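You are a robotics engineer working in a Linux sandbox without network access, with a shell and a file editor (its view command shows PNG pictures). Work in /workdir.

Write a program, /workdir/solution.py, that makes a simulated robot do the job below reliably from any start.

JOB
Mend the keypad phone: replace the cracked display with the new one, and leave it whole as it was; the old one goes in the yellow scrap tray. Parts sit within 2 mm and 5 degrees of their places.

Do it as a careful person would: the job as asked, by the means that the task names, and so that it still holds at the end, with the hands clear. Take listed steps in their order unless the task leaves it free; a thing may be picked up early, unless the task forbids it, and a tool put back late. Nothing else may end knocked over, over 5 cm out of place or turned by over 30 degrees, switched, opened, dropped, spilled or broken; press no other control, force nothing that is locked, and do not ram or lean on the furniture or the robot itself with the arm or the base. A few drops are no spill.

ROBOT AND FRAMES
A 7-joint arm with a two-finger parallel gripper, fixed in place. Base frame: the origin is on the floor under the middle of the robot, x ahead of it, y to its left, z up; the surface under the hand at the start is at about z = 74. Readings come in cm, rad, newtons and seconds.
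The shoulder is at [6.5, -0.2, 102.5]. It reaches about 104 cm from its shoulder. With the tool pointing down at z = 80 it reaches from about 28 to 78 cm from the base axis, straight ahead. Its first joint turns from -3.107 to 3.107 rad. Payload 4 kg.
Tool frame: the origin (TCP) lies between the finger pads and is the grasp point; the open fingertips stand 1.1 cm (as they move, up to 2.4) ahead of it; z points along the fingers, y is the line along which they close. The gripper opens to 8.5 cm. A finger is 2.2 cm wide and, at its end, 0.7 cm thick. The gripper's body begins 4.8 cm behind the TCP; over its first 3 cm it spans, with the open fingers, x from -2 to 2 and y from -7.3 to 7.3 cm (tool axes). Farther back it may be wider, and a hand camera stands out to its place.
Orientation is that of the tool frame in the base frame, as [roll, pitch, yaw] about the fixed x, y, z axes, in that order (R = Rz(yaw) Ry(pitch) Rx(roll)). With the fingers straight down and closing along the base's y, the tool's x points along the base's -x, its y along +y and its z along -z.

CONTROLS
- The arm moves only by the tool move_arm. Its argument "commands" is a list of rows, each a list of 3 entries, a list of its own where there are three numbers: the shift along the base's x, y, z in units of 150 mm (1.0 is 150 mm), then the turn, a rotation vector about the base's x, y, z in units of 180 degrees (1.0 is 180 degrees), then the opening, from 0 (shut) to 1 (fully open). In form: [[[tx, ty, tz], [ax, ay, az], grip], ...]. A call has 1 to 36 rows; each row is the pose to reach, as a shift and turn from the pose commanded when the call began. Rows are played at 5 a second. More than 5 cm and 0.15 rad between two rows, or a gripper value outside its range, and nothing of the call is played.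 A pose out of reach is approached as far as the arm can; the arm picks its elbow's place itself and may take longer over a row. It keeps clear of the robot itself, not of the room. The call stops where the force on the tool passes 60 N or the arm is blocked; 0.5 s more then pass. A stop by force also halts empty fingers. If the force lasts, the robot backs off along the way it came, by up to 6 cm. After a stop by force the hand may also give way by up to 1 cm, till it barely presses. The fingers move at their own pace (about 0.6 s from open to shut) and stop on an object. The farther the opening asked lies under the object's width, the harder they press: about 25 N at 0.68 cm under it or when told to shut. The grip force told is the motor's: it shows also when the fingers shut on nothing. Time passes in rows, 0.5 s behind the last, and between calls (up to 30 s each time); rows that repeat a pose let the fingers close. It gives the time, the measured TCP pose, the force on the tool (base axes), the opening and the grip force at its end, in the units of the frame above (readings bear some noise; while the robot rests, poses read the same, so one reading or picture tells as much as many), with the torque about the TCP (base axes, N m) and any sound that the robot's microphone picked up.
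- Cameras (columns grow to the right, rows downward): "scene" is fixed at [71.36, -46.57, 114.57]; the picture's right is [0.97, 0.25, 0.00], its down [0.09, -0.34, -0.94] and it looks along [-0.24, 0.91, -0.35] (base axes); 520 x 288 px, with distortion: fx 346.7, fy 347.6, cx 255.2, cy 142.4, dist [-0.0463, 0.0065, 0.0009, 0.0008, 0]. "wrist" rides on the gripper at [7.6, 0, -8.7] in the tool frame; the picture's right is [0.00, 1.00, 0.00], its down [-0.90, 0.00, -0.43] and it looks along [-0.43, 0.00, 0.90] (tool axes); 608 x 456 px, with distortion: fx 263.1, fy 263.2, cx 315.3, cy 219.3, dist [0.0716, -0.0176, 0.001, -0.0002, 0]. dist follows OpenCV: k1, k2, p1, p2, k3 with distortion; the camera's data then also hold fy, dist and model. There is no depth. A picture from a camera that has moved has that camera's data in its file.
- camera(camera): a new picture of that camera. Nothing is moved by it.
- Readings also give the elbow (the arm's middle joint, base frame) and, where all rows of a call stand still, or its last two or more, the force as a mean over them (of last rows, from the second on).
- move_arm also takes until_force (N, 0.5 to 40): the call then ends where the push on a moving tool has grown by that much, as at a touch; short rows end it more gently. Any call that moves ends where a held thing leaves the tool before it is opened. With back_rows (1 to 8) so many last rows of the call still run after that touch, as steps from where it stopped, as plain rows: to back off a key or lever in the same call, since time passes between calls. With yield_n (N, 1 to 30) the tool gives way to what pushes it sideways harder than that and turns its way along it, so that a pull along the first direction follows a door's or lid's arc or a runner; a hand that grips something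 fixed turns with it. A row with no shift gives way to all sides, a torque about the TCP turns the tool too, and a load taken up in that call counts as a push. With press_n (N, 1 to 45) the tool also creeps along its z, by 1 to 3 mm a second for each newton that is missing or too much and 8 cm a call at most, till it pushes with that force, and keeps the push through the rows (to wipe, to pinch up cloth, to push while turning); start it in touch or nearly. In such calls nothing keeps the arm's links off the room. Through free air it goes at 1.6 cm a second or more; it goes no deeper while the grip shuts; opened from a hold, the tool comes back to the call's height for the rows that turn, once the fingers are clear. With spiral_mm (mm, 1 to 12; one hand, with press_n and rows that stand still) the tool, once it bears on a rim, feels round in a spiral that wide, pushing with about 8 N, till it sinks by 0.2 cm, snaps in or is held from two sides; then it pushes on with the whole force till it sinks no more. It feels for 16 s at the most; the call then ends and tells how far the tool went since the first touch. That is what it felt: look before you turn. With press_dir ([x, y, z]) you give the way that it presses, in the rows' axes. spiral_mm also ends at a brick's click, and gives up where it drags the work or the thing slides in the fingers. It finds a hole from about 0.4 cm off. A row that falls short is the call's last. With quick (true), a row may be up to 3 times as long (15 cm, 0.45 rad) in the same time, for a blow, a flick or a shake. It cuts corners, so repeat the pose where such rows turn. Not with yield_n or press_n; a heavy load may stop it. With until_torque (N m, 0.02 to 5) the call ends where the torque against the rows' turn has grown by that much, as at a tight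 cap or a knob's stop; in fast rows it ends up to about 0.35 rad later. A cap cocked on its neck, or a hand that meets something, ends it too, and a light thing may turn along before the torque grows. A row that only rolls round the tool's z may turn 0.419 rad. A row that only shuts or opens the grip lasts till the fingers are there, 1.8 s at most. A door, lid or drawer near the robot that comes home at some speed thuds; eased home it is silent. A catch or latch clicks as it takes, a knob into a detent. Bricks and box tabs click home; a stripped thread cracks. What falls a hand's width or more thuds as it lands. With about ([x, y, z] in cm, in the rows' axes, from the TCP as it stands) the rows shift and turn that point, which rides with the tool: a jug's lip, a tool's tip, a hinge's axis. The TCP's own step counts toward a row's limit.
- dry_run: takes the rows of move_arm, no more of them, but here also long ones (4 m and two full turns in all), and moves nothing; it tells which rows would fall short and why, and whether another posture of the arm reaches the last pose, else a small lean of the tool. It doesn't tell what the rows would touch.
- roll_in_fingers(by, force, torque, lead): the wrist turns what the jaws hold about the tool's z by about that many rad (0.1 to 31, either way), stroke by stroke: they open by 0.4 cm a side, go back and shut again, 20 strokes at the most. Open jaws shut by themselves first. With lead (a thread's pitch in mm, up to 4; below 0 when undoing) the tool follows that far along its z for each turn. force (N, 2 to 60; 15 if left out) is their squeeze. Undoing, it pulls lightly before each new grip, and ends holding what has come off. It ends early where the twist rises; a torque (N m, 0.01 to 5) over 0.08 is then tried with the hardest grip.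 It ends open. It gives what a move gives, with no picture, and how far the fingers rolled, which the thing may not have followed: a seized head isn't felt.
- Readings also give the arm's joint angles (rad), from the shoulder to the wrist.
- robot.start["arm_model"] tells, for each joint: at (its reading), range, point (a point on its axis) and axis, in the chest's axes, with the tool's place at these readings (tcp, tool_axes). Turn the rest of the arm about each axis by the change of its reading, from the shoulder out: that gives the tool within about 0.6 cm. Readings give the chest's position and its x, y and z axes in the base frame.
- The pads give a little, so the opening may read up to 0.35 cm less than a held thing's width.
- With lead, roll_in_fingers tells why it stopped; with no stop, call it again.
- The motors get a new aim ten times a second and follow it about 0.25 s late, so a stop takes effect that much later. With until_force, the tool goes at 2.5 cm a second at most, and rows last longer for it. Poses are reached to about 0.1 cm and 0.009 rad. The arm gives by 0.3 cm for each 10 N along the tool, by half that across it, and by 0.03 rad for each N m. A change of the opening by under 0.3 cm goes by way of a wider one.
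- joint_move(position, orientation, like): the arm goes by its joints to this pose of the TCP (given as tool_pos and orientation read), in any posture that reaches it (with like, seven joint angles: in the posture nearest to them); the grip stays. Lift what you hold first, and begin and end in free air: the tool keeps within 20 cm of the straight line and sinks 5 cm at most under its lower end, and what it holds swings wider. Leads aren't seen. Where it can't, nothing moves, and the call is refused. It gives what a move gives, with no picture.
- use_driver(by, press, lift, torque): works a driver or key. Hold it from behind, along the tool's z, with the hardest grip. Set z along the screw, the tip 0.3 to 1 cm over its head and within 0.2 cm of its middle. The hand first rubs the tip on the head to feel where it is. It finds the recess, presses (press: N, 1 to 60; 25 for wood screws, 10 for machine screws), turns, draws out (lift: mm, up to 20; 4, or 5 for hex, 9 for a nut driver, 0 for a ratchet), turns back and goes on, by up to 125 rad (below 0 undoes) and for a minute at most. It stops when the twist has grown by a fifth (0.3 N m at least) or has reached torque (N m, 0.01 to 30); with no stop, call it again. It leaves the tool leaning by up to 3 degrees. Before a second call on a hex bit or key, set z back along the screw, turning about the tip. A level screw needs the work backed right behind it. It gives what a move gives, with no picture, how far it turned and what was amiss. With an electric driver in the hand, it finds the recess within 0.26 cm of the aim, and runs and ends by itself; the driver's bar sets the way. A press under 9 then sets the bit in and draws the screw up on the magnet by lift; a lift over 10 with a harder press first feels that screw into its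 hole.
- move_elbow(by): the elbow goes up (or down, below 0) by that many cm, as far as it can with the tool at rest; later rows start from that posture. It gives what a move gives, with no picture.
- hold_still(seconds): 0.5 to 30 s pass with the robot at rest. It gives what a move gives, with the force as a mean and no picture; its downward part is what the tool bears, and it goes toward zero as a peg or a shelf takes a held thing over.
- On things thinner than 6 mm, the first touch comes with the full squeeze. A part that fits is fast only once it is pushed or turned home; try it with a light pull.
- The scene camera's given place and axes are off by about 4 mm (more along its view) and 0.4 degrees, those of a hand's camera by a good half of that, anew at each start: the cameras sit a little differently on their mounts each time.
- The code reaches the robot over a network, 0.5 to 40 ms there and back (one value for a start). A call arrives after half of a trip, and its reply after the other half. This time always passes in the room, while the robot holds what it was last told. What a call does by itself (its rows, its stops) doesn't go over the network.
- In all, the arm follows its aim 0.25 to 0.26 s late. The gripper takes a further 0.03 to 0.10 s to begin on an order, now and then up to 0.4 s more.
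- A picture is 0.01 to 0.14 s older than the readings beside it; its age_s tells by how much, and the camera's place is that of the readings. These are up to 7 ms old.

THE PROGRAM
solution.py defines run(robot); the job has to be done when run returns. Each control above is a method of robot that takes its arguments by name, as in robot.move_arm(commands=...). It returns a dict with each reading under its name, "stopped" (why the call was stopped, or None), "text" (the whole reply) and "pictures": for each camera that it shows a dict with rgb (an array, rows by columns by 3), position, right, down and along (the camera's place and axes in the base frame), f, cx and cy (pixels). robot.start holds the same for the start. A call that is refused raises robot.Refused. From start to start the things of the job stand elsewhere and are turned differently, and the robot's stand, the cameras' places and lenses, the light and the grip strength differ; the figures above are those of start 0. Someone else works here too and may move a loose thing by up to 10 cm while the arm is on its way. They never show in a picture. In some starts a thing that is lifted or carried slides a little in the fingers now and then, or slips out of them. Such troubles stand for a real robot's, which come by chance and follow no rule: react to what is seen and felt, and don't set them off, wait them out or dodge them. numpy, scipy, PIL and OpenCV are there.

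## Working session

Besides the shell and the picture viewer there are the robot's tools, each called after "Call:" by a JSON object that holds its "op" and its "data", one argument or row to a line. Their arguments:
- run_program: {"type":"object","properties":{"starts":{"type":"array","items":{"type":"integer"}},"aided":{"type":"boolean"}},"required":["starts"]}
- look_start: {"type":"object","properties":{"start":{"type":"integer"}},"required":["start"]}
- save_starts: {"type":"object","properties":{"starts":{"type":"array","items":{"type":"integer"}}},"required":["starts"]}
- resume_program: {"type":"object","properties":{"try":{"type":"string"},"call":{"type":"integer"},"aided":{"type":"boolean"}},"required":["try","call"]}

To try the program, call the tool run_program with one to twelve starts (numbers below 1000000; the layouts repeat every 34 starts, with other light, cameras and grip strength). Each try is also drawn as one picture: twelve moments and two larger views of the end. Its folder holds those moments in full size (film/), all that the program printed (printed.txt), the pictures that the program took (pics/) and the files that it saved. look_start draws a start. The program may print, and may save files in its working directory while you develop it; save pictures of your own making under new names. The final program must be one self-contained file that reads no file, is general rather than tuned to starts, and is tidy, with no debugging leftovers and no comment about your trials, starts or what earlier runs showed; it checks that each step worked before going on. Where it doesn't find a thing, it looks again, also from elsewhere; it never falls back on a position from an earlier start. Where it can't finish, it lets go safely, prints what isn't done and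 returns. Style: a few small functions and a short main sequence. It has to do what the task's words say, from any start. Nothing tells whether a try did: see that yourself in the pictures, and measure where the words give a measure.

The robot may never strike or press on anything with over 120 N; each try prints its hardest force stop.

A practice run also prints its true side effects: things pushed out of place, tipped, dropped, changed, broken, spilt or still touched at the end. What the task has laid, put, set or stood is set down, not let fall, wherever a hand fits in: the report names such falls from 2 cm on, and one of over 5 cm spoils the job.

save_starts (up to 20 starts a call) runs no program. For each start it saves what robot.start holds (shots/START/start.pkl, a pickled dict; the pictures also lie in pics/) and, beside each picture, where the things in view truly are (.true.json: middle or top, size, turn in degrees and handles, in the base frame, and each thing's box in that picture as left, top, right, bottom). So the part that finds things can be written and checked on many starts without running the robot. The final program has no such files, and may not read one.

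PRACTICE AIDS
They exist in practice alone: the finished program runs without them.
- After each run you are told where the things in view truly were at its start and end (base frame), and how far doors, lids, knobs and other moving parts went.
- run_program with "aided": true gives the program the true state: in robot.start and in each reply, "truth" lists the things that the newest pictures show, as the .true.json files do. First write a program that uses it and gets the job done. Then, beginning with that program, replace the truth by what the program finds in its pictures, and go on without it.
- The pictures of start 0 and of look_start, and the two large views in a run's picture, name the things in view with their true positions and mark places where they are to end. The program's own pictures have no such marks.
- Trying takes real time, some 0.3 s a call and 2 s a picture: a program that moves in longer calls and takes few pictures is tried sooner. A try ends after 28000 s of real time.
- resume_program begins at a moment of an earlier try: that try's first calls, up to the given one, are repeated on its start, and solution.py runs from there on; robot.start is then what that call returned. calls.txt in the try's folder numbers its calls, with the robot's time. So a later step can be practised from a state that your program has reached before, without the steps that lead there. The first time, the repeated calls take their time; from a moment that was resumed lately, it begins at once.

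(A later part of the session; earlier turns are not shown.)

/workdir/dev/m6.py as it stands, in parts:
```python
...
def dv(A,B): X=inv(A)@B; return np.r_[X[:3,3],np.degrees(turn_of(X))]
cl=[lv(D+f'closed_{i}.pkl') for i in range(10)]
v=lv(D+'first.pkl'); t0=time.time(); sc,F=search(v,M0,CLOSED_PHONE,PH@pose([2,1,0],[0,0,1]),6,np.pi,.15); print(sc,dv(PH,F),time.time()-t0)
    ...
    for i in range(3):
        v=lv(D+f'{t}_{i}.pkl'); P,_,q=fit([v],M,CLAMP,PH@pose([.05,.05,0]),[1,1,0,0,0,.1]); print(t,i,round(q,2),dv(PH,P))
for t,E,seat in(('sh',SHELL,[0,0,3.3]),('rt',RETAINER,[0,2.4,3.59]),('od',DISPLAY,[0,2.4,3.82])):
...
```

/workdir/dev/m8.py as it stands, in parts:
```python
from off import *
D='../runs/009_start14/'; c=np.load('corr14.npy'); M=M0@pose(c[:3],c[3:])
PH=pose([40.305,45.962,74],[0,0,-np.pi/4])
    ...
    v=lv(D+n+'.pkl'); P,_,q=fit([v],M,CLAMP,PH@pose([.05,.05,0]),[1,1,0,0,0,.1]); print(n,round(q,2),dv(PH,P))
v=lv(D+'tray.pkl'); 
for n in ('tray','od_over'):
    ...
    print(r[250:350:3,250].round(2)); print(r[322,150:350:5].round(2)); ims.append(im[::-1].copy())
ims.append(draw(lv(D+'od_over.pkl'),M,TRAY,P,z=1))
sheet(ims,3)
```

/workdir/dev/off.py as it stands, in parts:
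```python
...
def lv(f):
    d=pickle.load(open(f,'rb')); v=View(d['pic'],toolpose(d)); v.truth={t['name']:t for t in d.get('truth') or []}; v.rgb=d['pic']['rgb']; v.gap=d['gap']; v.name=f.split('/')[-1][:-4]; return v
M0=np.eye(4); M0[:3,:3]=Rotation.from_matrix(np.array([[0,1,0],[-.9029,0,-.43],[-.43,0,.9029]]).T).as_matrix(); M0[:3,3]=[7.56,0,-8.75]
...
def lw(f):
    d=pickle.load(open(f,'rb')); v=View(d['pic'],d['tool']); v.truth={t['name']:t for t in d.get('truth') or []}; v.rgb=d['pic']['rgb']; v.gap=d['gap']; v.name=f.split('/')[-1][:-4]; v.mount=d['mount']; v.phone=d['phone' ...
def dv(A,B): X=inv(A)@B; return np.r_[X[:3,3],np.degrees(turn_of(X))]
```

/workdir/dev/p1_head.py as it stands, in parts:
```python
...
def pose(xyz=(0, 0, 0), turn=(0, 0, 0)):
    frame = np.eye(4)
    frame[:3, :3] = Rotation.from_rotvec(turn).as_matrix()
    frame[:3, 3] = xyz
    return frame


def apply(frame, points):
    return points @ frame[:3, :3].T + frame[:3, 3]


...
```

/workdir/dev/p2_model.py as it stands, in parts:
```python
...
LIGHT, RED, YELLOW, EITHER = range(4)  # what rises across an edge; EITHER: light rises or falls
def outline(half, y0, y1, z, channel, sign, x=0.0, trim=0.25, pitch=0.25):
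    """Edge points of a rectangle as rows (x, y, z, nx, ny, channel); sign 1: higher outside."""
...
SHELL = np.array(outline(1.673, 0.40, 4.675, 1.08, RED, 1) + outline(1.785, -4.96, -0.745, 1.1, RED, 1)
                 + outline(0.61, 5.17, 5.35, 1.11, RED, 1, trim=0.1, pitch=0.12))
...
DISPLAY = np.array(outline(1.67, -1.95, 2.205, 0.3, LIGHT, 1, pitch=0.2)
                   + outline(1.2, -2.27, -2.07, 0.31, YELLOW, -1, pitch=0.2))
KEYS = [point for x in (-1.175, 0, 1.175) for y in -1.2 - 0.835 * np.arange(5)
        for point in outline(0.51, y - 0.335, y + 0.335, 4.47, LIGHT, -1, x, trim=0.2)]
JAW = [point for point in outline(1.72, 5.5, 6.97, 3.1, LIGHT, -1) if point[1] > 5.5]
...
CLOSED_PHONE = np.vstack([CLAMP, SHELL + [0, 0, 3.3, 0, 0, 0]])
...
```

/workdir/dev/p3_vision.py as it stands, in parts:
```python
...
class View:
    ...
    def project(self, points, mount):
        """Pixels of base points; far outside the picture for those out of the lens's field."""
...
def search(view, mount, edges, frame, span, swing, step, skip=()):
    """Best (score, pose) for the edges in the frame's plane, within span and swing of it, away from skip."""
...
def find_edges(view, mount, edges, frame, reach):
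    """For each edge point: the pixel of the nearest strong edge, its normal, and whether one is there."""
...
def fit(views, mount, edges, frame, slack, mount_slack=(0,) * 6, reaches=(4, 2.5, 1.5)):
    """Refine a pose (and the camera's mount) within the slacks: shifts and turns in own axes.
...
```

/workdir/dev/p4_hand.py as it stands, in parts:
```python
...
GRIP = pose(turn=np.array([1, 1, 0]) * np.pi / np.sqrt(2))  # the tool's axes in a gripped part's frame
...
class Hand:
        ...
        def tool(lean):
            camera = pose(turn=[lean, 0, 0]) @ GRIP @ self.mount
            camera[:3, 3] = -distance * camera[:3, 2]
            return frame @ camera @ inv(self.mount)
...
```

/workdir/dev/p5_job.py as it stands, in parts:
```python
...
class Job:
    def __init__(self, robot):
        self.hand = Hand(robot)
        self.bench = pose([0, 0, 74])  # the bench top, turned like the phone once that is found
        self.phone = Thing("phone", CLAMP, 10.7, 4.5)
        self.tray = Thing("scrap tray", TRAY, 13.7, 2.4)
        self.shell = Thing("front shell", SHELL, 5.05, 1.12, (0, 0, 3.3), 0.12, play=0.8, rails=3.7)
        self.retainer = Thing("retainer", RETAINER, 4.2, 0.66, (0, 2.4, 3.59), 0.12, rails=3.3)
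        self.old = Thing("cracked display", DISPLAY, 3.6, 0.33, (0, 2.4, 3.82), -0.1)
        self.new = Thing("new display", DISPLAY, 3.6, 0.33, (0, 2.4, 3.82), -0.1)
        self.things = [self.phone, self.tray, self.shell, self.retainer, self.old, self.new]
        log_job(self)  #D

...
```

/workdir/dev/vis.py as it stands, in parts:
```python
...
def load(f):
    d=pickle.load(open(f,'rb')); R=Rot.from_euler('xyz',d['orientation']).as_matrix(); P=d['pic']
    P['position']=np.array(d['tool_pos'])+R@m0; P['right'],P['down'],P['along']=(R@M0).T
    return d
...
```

View /workdir/pics/a.png

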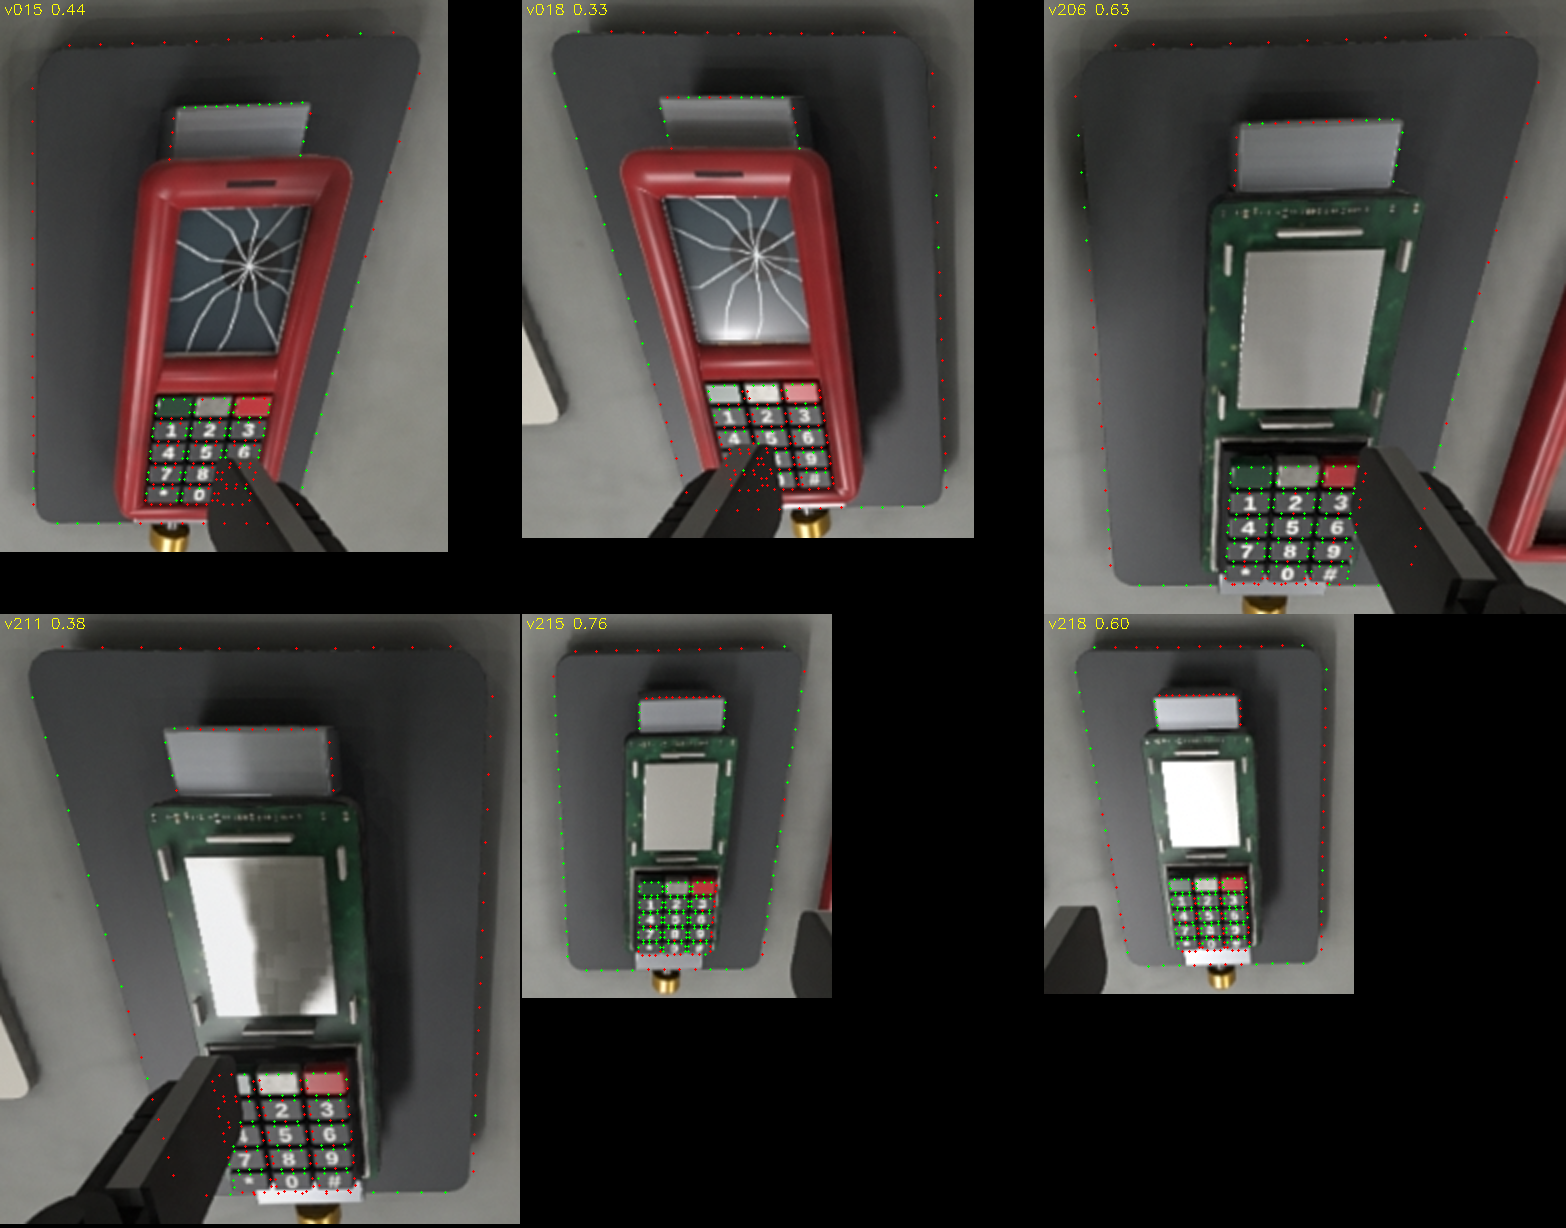

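```bash
cd /workdir/dev; cat > m11.py <<'E'
from off import *
D='../runs/011_start14/'
PH=pose([40.305,45.962,74],[0,0,-np.pi/4])
c=np.load('corr14.npy'); M=M0@pose(c[:3],c[3:])
vs=[lw(D+'v%03d.pkl'%i) for i in (6,9,12,15,18,21,24,27,43,46)]
print('run mount',dv(M,vs[-1].mount),dv(PH,vs[-1].phone))
SH=SHELL+[0,0,3.3,0,0,0]
for m in (M,vs[-1].mount):
  for v in vs:
    P,_,q=fit([v],m,CLOSED_PHONE,PH,[1,1,1,0,0,.1]); P2,_,q2=fit([v],m,SH,PH,[1,1,0,0,0,.1]); print(v.name,round(q,2),dv(PH,P)[[0,1,2,5]],round(q2,2),dv(PH,P2)[[0,1,5]],dv(PH,v.tool@inv(GRIP) if 0 else v.tool)[:3], v.pic['age_s'])
for sel in (vs[1:8],vs):
    for E in (CLOSED_PHONE,SH):
        P,Mn,q=fit(sel,vs[-1].mount,E,PH,[1,1,0,0,0,.1],[.4,.4,.4,.01,.01,.01],reaches=(3,2,1.5)); print(q,dv(PH,P),dv(M,Mn))
E
python m11.py; sed -n 1,24p ../runs/011_start14/moves.txt | cut -c1-150
```

```text
run mount [ 0.071 -0.099  0.151 -0.295 -0.186 -0.142] [-0.022  0.024 -0.024  0.     0.    -0.046]
v006 0.88 [-0.063 -0.052 -0.181 -0.306] 0.88 [-0.057  0.006 -0.276] [ 2.084  2.703 19.71 ] 0.057
v009 0.86 [-0.039 -0.013 -0.094 -0.158] 0.88 [ 0.003 -0.026 -0.064] [ 2.232  0.278 15.24 ] 0.044
v012 0.84 [-0.074  0.085 -0.008 -0.158] 0.95 [-0.07   0.077 -0.086] [ 2.932 -3.477 10.01 ] 0.037
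v015 0.76 [ 0.077  0.002 -0.01  -0.159] 0.87 [ 0.07   0.003 -0.264] [-5.807 -0.804  9.82 ] 0.04
v018 0.74 [-0.141  0.017 -0.037 -0.286] 0.85 [-0.124  0.025 -0.244] [ 6.157 -0.861 10.03 ] 0.043
v021 0.83 [ 0.031  0.057  0.025 -0.141] 0.95 [ 0.043  0.045 -0.259] [-2.463 -3.385  9.83 ] 0.036
v024 0.86 [-0.022 -0.025 -0.02  -0.152] 0.95 [-0.029 -0.042 -0.232] [ 0.684 -0.521  9.96 ] 0.029
v027 0.9 [-0.019 -0.046 -0.093 -0.229] 0.95 [-0.021 -0.021 -0.183] [ 0.175  1.317 14.4  ] 0.026
v043 0.86 [ 0.048 -0.022 -0.022 -0.166] 0.95 [ 0.041 -0.019 -0.211] [-3.375 -0.422  9.9  ] 0.029
v046 0.84 [-0.102 -0.03  -0.03  -0.226] 0.96 [-0.096 -0.024 -0.181] [ 3.632 -0.556  9.9  ] 0.057
v006 0.89 [-0.068 -0.143 -0.255 -0.263] 0.88 [-0.055 -0.055 -0.233] [ 2.084  2.703 19.71 ] 0.057
v009 0.86 [-0.109 -0.029 -0.203 -0.001] 0.88 [-0.008 -0.037  0.033] [ 2.232  0.278 15.24 ] 0.044
v012 0.84 [-0.089  0.032 -0.116 -0.097] 0.85 [-0.022  0.018 -0.101] [ 2.932 -3.477 10.01 ] 0.037
v015 0.74 [ 0.092 -0.04  -0.168 -0.001] 0.75 [ 0.036 -0.001 -0.062] [-5.807 -0.804  9.82 ] 0.04
v018 0.74 [-0.115 -0.033 -0.131 -0.319] 0.73 [-0.054  0.022 -0.361] [ 6.157 -0.861 10.03 ] 0.043
v021 0.83 [ 0.07   0.031 -0.126  0.092] 0.83 [ 0.011  0.015 -0.101] [-2.463 -3.385  9.83 ] 0.036
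v024 0.89 [ 0.029 -0.021 -0.157 -0.013] 0.72 [-0.039 -0.024 -0.121] [ 0.684 -0.521  9.96 ] 0.029
v027 0.89 [-0.017 -0.112 -0.201 -0.172] 0.93 [-0.013 -0.046 -0.096] [ 0.175  1.317 14.4  ] 0.026
v043 0.84 [ 0.061 -0.063 -0.159 -0.034] 0.86 [ 0.03  -0.014 -0.033] [-3.375 -0.422  9.9  ] 0.029
v046 0.84 [-0.077 -0.072 -0.128 -0.213] 0.92 [-0.044 -0.032 -0.185] [ 3.632 -0.556  9.9  ] 0.057
0.6873015873015873 [-0.022  0.024  0.     0.     0.    -0.046] [ 0.071 -0.089  0.129 -0.295 -0.186 -0.142]
0.7076923076923077 [-0.026  0.     0.     0.     0.     0.04 ] [ 0.171 -0.108  0.142 -0.339 -0.487 -0.296]
0.6936111111111111 [-0.018  0.013  0.     0.     0.    -0.064] [ 0.008 -0.063  0.147 -0.221 -0.004 -0.109]
0.7215384615384616 [-0.02  -0.025  0.     0.     0.    -0.152] [-0.004 -0.1    0.161 -0.335  0.03  -0.046]
7 16.1 [ 2.06  0.67 14.2 ] [  0.1  -0.  -74.8] F [0.8 0.2 0.2] gap 8.53 [42.1  44.53 89.29] 
8 17.0 [ 2.02  0.69 14.15] [  0.1  -0.1 -74.6] F [ 0.3  0.3 -0. ] gap 8.53 [42.08 44.58 89.24] 
10 18.8 [ 2.77 -3.07  8.93] [ -0.1  -0.3 -40.2] F [ 0.9 -0.4 -0.5] gap 8.53 [39.92 41.42 84.02] 
11 19.7 [ 2.76 -3.06  8.92] [ -0.1  -0.3 -40.1] F [ 0.2 -0.  -0.2] gap 8.53 [39.92 41.43 84.01] 
13 21.4 [-6.03 -0.47  8.77] [-0.1 -0.1 -0. ] F [-0.4  0.7  0.2] gap 8.53 [35.63 49.52 83.86] 
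14 22.4 [-6.01 -0.49  8.73] [-0.1 -0.1 -0. ] F [ 0.1 -0.1  0. ] gap 8.53 [35.63 49.5  83.82] 
16 23.9 [ 5.89 -0.41  8.93] [-0.1 -0.   0.1] F [-0.5 -0.5 -0.5] gap 8.53 [44.   41.04 84.02] 
17 24.8 [ 5.95 -0.4   8.94] [ 0.   0.1 -0. ] F [ 0.2 -0.1  0.1] gap 8.53 [44.05 41.   84.03] 
19 26.6 [-2.67 -3.06  8.74] [ 0.  -0.1 40.2] F [-0.2 -0.1  0.6] gap 8.53 [36.12 45.31 83.83] 
20 27.5 [-2.64 -3.03  8.74] [ 0.  -0.1 40. ] F [-0.1  0.   0.2] gap 8.53 [36.17 45.31 83.83] 
22 29.2 [ 0.48 -0.14  8.82] [-0.2  0.3 80.5] F [ 0.1 -0.3  0.1] gap 8.53 [40.42 45.1  83.91] 
23 30.2 [ 0.47 -0.13  8.87] [-0.1  0.2 80.3] F [ 0.1 -0.1 -0.2] gap 8.53 [40.42 45.11 83.96] 
25 33.1 [-0.08  1.73 13.34] [0.1 0.2 0.2] F [-0.5  0.3  0.3] gap 8.53 [41.36 46.8  88.43] 
26 34.0 [-0.06  1.71 13.31] [0.1 0.1 0.4] F [-0.1  0.   0.3] gap 8.53 [41.36 46.77 88.4 ] 
28 35.6 [0.01 0.21 5.96] [ 0.1  0.1 -0.3] F [ 0.4 -0.3  0.2] gap 3.75 [40.46 46.13 82.25] 
29 37.1 [-0.    0.32  5.17] [ 0.  -0.1  0.1] F [0.1 0.4 0.3] gap 3.75 [40.53 46.23 81.46] 
30 38.2 [0.   0.35 5.08] [ 0.  -0.1  0.1] F [-0.4 -0.3  0. ] gap 3.75 [40.55 46.24 81.37] 
31 39.3 [0.02 0.36 4.97] [ 0.  -0.1  0.1] F [ 0.2 -0.5 -0.3] gap 3.75 [40.57 46.24 81.26] 
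32 40.5 [0.02 0.35 4.85] [ 0.  -0.1  0.1] F [ 0.  -0.3 -0.2] gap 3.75 [40.56 46.23 81.14] 
33 41.6 [0.   0.36 4.77] [ 0.  -0.1  0.1] F [ 0.3 -0.3 -0.1] gap 3.75 [40.56 46.25 81.06] 
34 42.7 [-0.03  0.33  4.66] [ 0.  -0.1  0.1] F [ 0.3 -0.5 -0.2] gap 3.75 [40.52 46.25 80.95] 
35 43.8 [0.04 0.42 4.53] [ 0.  -0.1  0.1] F [-0.2 -0.4 -0.3] gap 3.75 [40.63 46.27 80.82] 
36 45.0 [-0.    0.34  4.46] [ 0.  -0.1  0.1] F [ 0.1 -0.1 -0.2] gap 3.75 [40.54 46.24 80.75] 
37 46.1 [-0.    0.37  4.41] [ 0.  -0.1  0.1] F [-0.1 -0.1  0.8] gap 3.75 [40.56 46.26 80.7 ] 
```

```bash
cd /workdir/dev; cat > m12.py <<'E'
from off import *
D='../runs/011_start14/'; D9='../runs/009_start14/'
PH=pose([40.305,45.962,74],[0,0,-np.pi/4])
c=np.load('corr14.npy'); M=M0@pose(c[:3],c[3:])
vs=[lw(D+'v%03d.pkl'%i) for i in (6,9,12,15,18,21,24,27,43,46)]+[lv(D9+f'closed_{i}.pkl') for i in range(10)]
groups={'win1':np.array(outline(1.673, 0.40, 4.675, 4.38, RED, 1)),'win2':np.array(outline(1.785, -4.96, -0.745, 4.4, RED, 1)),'slot':np.array(outline(0.61, 5.17, 5.35, 4.41, RED, 1, trim=0.1, pitch=0.12)),
 'keys':np.array(KEYS),'jaw':np.array(JAW),'plate':np.array(outline(5.33, -8.55, 8.55, 1.27, LIGHT, 1, trim=1, pitch=0.8))}
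names=list(groups)
def model(p):
    out=[]
    for k,n in enumerate(names):
        E=groups[n].copy(); q=p[k*5:k*5+5]; mid=E[:,:2].mean(0)*[0,1]
        E[:,0]*=1+q[0]; E[:,1]=mid[1]+(E[:,1]-mid[1])*(1+q[1])+q[2]; E[:,2]+=q[3]
        if n=='keys': E[:,:2]+=E[:,3:5]*q[4]
        out.append(E)
    return np.vstack(out)
pri=np.array([[.05,.05,.1,.1,.05]]*len(names)); pri[names.index('slot'),1]=.5; pri[names.index('slot'),3]=.01; pri[names.index('keys'),3]=.02; pri=pri.ravel()
x=np.zeros(7+len(pri))
def un(x): return M@pose(x[:3],x[3:6]),PH@pose([0,0,0],[0,0,0]),model(x[7:])
for reach in (3,2,1.5,1.5):
    m,P,E=un(x); found=[find_edges(v,m,E,P,reach) for v in vs]
    def miss(x):
        m,P,E=un(x); pts=apply(P,E[:,:3]); return np.concatenate([((v.project(pts,m)-px)*n).sum(1)[s] for v,(px,n,s) in zip(vs,found)])
    def cost(x):
        r=miss(x)/.4; return np.r_[np.sign(r)*np.sqrt(np.log1p(r*r)),x[7:]/pri*3,x[6]]
    x=least_squares(cost,x,max_nfev=15).x
    print(np.mean(abs(miss(x))<.8),np.median(abs(miss(x))),x[:3],np.degrees(x[3:6]))
for k,n in enumerate(names): print(n,x[7+5*k:12+5*k])
m,P,E=un(x); np.save('M14.npy',m)
for v in vs:
    P,_,q=fit([v],m,E,PH,[1,1,0,0,0,.1]); print(v.name,round(q,2),dv(PH,P)[[0,1,5]])
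E
python m12.py
```

```text
0.9015438392076901 0.23325911215319664 [0.014 0.04  0.309] [ 0.113  0.011 -0.151]
0.9137752842167429 0.22883615542702135 [0.013 0.04  0.31 ] [ 0.113  0.015 -0.152]
0.9306618640252139 0.22434263923787404 [0.013 0.039 0.309] [ 0.112  0.019 -0.15 ]
0.9341669177463091 0.22203061155410986 [0.012 0.039 0.308] [ 0.112  0.021 -0.151]
win1 [-0.019 -0.019 -0.045 -0.015 -0.   ]
win2 [-0.018 -0.009  0.037 -0.022  0.   ]
slot [ 0.    -0.062 -0.112 -0.    -0.   ]
keys [-0.016 -0.021  0.064 -0.011  0.01 ]
jaw [-0.02  -0.005 -0.072 -0.026  0.   ]
plate [-0.021 -0.017  0.012  0.029  0.   ]
v006 0.9 [-0.012  0.014 -0.121]
v009 0.87 [ 0.016 -0.026  0.047]
v012 0.87 [-0.015 -0.     0.091]
v015 0.82 [-0.02   0.013 -0.06 ]
v018 0.78 [-0.002  0.005 -0.062]
v021 0.84 [ 0.003  0.006 -0.07 ]
v024 0.87 [-0.018 -0.026 -0.012]
v027 0.88 [-0.    -0.005 -0.06 ]
v043 0.91 [-0.003 -0.003 -0.069]
v046 0.87 [-0.014 -0.029 -0.018]
closed_0 0.9 [ 0.001 -0.021 -0.066]
closed_1 0.87 [-0.017 -0.003 -0.086]
closed_2 0.89 [0.004 0.007 0.056]
closed_3 0.86 [-0.016 -0.001 -0.035]
closed_4 0.89 [ 0.001  0.028 -0.044]
closed_5 0.86 [-0.021  0.021 -0.048]
closed_6 0.82 [-0.006  0.013 -0.003]
closed_7 0.86 [0.008 0.007 0.014]
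closed_8 0.9 [-0.005 -0.017 -0.057]
closed_9 0.88 [-0.012 -0.018  0.064]
```

```bash
cd /workdir/dev; cat > m13.py <<'E'
from off import *
D='../runs/011_start14/'; D9='../runs/009_start14/'
PH=pose([40.305,45.962,74],[0,0,-np.pi/4]); M=np.load('M14.npy')
W=lambda *i:[lw(D+'v%03d.pkl'%k) for k in i]
V=lambda t,n=7:[lv(D9+f'{t}_{i}.pkl') for i in range(n)]
def refit(sets,rects,reaches=(3,2,1.5,1.5)):
    """sets: (views, pose, slack6); rects: (half,y0,y1,z,channel,sign,pitch)"""
    base=[np.array(outline(*r[:6],pitch=r[6])) for r in rects]
    def model(p):
        out=[]
        for k,(E,r) in enumerate(zip(base,rects)):
            E=E.copy(); q=p[4*k:4*k+4]; E[:,0]*=(r[0]+q[0])/r[0]; E[:,1]=r[1]+q[1]+(E[:,1]-r[1])*(r[2]+q[2]-r[1]-q[1])/(r[2]-r[1]); E[:,2]+=q[3]; out.append(E)
        return np.vstack(out)
    n=4*len(rects); x=np.zeros(n+6*len(sets))
    def Ps(x): return [P@pose(*(x[n+6*k:n+6*k+6]*s).reshape(2,3)) for k,(_,P,s) in enumerate(sets)]
    for reach in reaches:
        E=model(x); found=[[find_edges(v,M,E,P,reach) for v in s[0]] for s,P in zip(sets,Ps(x))]
        def miss(x):
            E=model(x); return np.concatenate([((v.project(apply(P,E[:,:3]),M)-px)*nn).sum(1)[s] for st,P,f in zip(sets,Ps(x),found) for v,(px,nn,s) in zip(st[0],f)])
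        def cost(x):
            r=miss(x)/.4; return np.r_[np.sign(r)*np.sqrt(np.log1p(r*r)),x[:n]*10,x[n:]]
        x=least_squares(cost,x,max_nfev=15).x
    print(np.mean(abs(miss(x))<.8),np.median(abs(miss(x))))
    for k,r in enumerate(rects): print(np.array(r[:4])+x[4*k:4*k+4])
    for P in Ps(x): print(dv(PH,P))
    return model(x),Ps(x)
Z=np.zeros(6); F=np.array([1,1,0,0,0,.1])
def report(E,Ps,sets):
    for P,st in zip(Ps,sets):
        for v in st[0]:
            Q,_,q=fit([v],M,E,P,F); Q2,_,q2=fit([v],M,E,P,[1,1,1,.2,.02,.03]); print('  ',v.name,round(q,2),dv(P,Q)[[0,1,5]],dv(P,Q2)[:4].round(2))
sets=[(V('ret')+W(92,95,100),PH@pose([0,2.4,3.59]),Z),(V('retainer'),PH@pose([19,0,0]),F),(W(130,135),PH@pose([19.03,-1.85,0]),F)]
E,Ps=refit(sets,[(2.08,-2.58,2.58,.63,EITHER,1,.25),(1.65,-2.17,2.17,.62,EITHER,1,.25)]); report(E,Ps,sets)
v=lv(D9+'new_0.pkl'); _,N=search(v,M,DISPLAY,PH@pose([-14,0,1.3]),4,.3,.1)
sets=[(V('old')+W(139,142,153),PH@pose([0,2.4,3.82]),Z),(V('new'),N,np.array([1,1,1,0,0,.1]))]
E,Ps=refit(sets,[(1.64,-1.91,2.165,.3,LIGHT,1,.2),(1.18,-2.23,-2.03,.31,YELLOW,-1,.2)]); report(E,Ps,sets)
sets=[([lv(D9+'tray.pkl'),lv(D9+'od_over.pkl')]+W(145,148,161,189,192),PH@pose([39.03,0,0]),Z)]
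E,Ps=refit(sets,[(6.7,-5.7,5.7,2.25,YELLOW,-1,.6)],(10,6,3,2))
E
python m13.py
```

```text
0.9339019189765458 0.23085613035973607
[ 2.076 -2.577  2.559  0.632]
[ 1.643 -2.172  2.138  0.618]
[-0.    2.4   3.59  0.    0.    0.  ]
[19.044  0.062  0.     0.     0.    -0.016]
[19.017 -1.833  0.     0.     0.    -0.068]
   ret_0 0.94 [ 0.007  0.009 -0.072] [ 0.01  0.01 -0.   -0.42]
   ret_1 0.95 [ 0.031 -0.006  0.186] [ 0.03 -0.01  0.05  0.85]
   ret_2 0.98 [-0.002 -0.01   0.176] [-0.   -0.    0.01 -0.08]
   ret_3 0.96 [-0.037  0.013  0.327] [-0.07  0.01  0.07  0.12]
   ret_4 0.95 [-0.006  0.029  0.076] [-0.05  0.02  0.04  0.14]
   ret_5 0.97 [-0.022  0.024  0.043] [-0.02  0.03  0.04  1.48]
   ret_6 0.98 [ 0.011 -0.013  0.016] [ 0.04 -0.    0.05 -0.49]
   v092 0.92 [-0.004 -0.014  0.159] [ 0.   -0.03 -0.01 -0.94]
   v095 0.99 [-0.01  -0.014  0.1  ] [-0.01 -0.01  0.02 -0.46]
   v100 0.99 [-0.003 -0.013  0.064] [-0.   -0.02 -0.   -0.11]
   retainer_0 0.98 [ 0.022 -0.008  0.005] [ 0.02 -0.01 -0.02  0.65]
   retainer_1 0.98 [-0.005  0.022 -0.04 ] [-0.01  0.02  0.    0.22]
   retainer_2 0.94 [0.005 0.004 0.189] [0.01 0.01 0.   0.11]
   retainer_3 1.0 [-0.003 -0.015  0.055] [ 0.03 -0.01 -0.07  0.11]
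   retainer_4 1.0 [-0.004  0.    -0.013] [ 0.02  0.   -0.03  0.12]
   retainer_5 0.96 [-0.017  0.021  0.184] [-0.01  0.01 -0.03 -2.81]
   retainer_6 1.0 [ 0.006 -0.033 -0.203] [-0.01 -0.05 -0.05 -0.48]
   v130 0.99 [-0.01   0.013 -0.024] [ 0.   -0.   -0.04  0.25]
   v135 1.0 [ 0.011 -0.013  0.066] [-0.01 -0.04 -0.06 -0.13]
0.982468443197756 0.1621239597327123
[ 1.635 -1.922  2.137  0.302]
[ 1.18  -2.252 -2.032  0.317]
[-0.    2.4   3.82  0.    0.    0.  ]
[-14.181   0.343   1.304   0.      0.      0.696]
   old_0 1.0 [ 0.01  -0.01   0.062] [0.01 0.01 0.04 0.48]
   old_1 0.99 [ 0.031 -0.011  0.029] [ 0.03 -0.01  0.03 -0.22]
   old_2 1.0 [-0.02  -0.006  0.03 ] [-0.02  0.01  0.02  0.41]
   old_3 0.99 [-0.016 -0.003  0.148] [-0.03 -0.    0.03 -0.16]
   old_4 1.0 [0.019 0.005 0.058] [-0.03  0.    0.04  0.07]
   old_5 0.99 [-0.024  0.027  0.157] [-0.02  0.03  0.03  0.66]
   old_6 0.99 [-0.     0.001  0.081] [0.01 0.01 0.02 0.03]
   v139 1.0 [-0.03   0.004 -0.032] [-0.03  0.01  0.01  0.31]
   v142 1.0 [ 0.009 -0.     0.075] [0.02 0.01 0.02 0.36]
   v153 1.0 [-0.009  0.005  0.027] [-0.01  0.03  0.03  0.34]
   new_0 1.0 [ 0.004 -0.016  0.013] [ 0.   -0.01  0.01  0.39]
   new_1 1.0 [ 0.005  0.008 -0.098] [0.01 0.01 0.05 0.8 ]
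   new_2 0.93 [0.009 0.008 0.061] [0.01 0.03 0.01 0.51]
   new_3 1.0 [-0.006  0.011 -0.143] [ 0.    0.01 -0.02  0.4 ]
   new_4 1.0 [-0.004 -0.     0.153] [-0.01  0.    0.   -0.23]
   new_5 1.0 [-0.025  0.    -0.081] [-0.03  0.    0.02  0.49]
   new_6 0.89 [-0.001 -0.009  0.046] [-0.02 -0.02 -0.05 -0.19]
0.8787878787878788 0.25547120837730214
[ 6.48  -5.452  5.519  2.32 ]
[39.03  0.    0.    0.    0.    0.  ]
```

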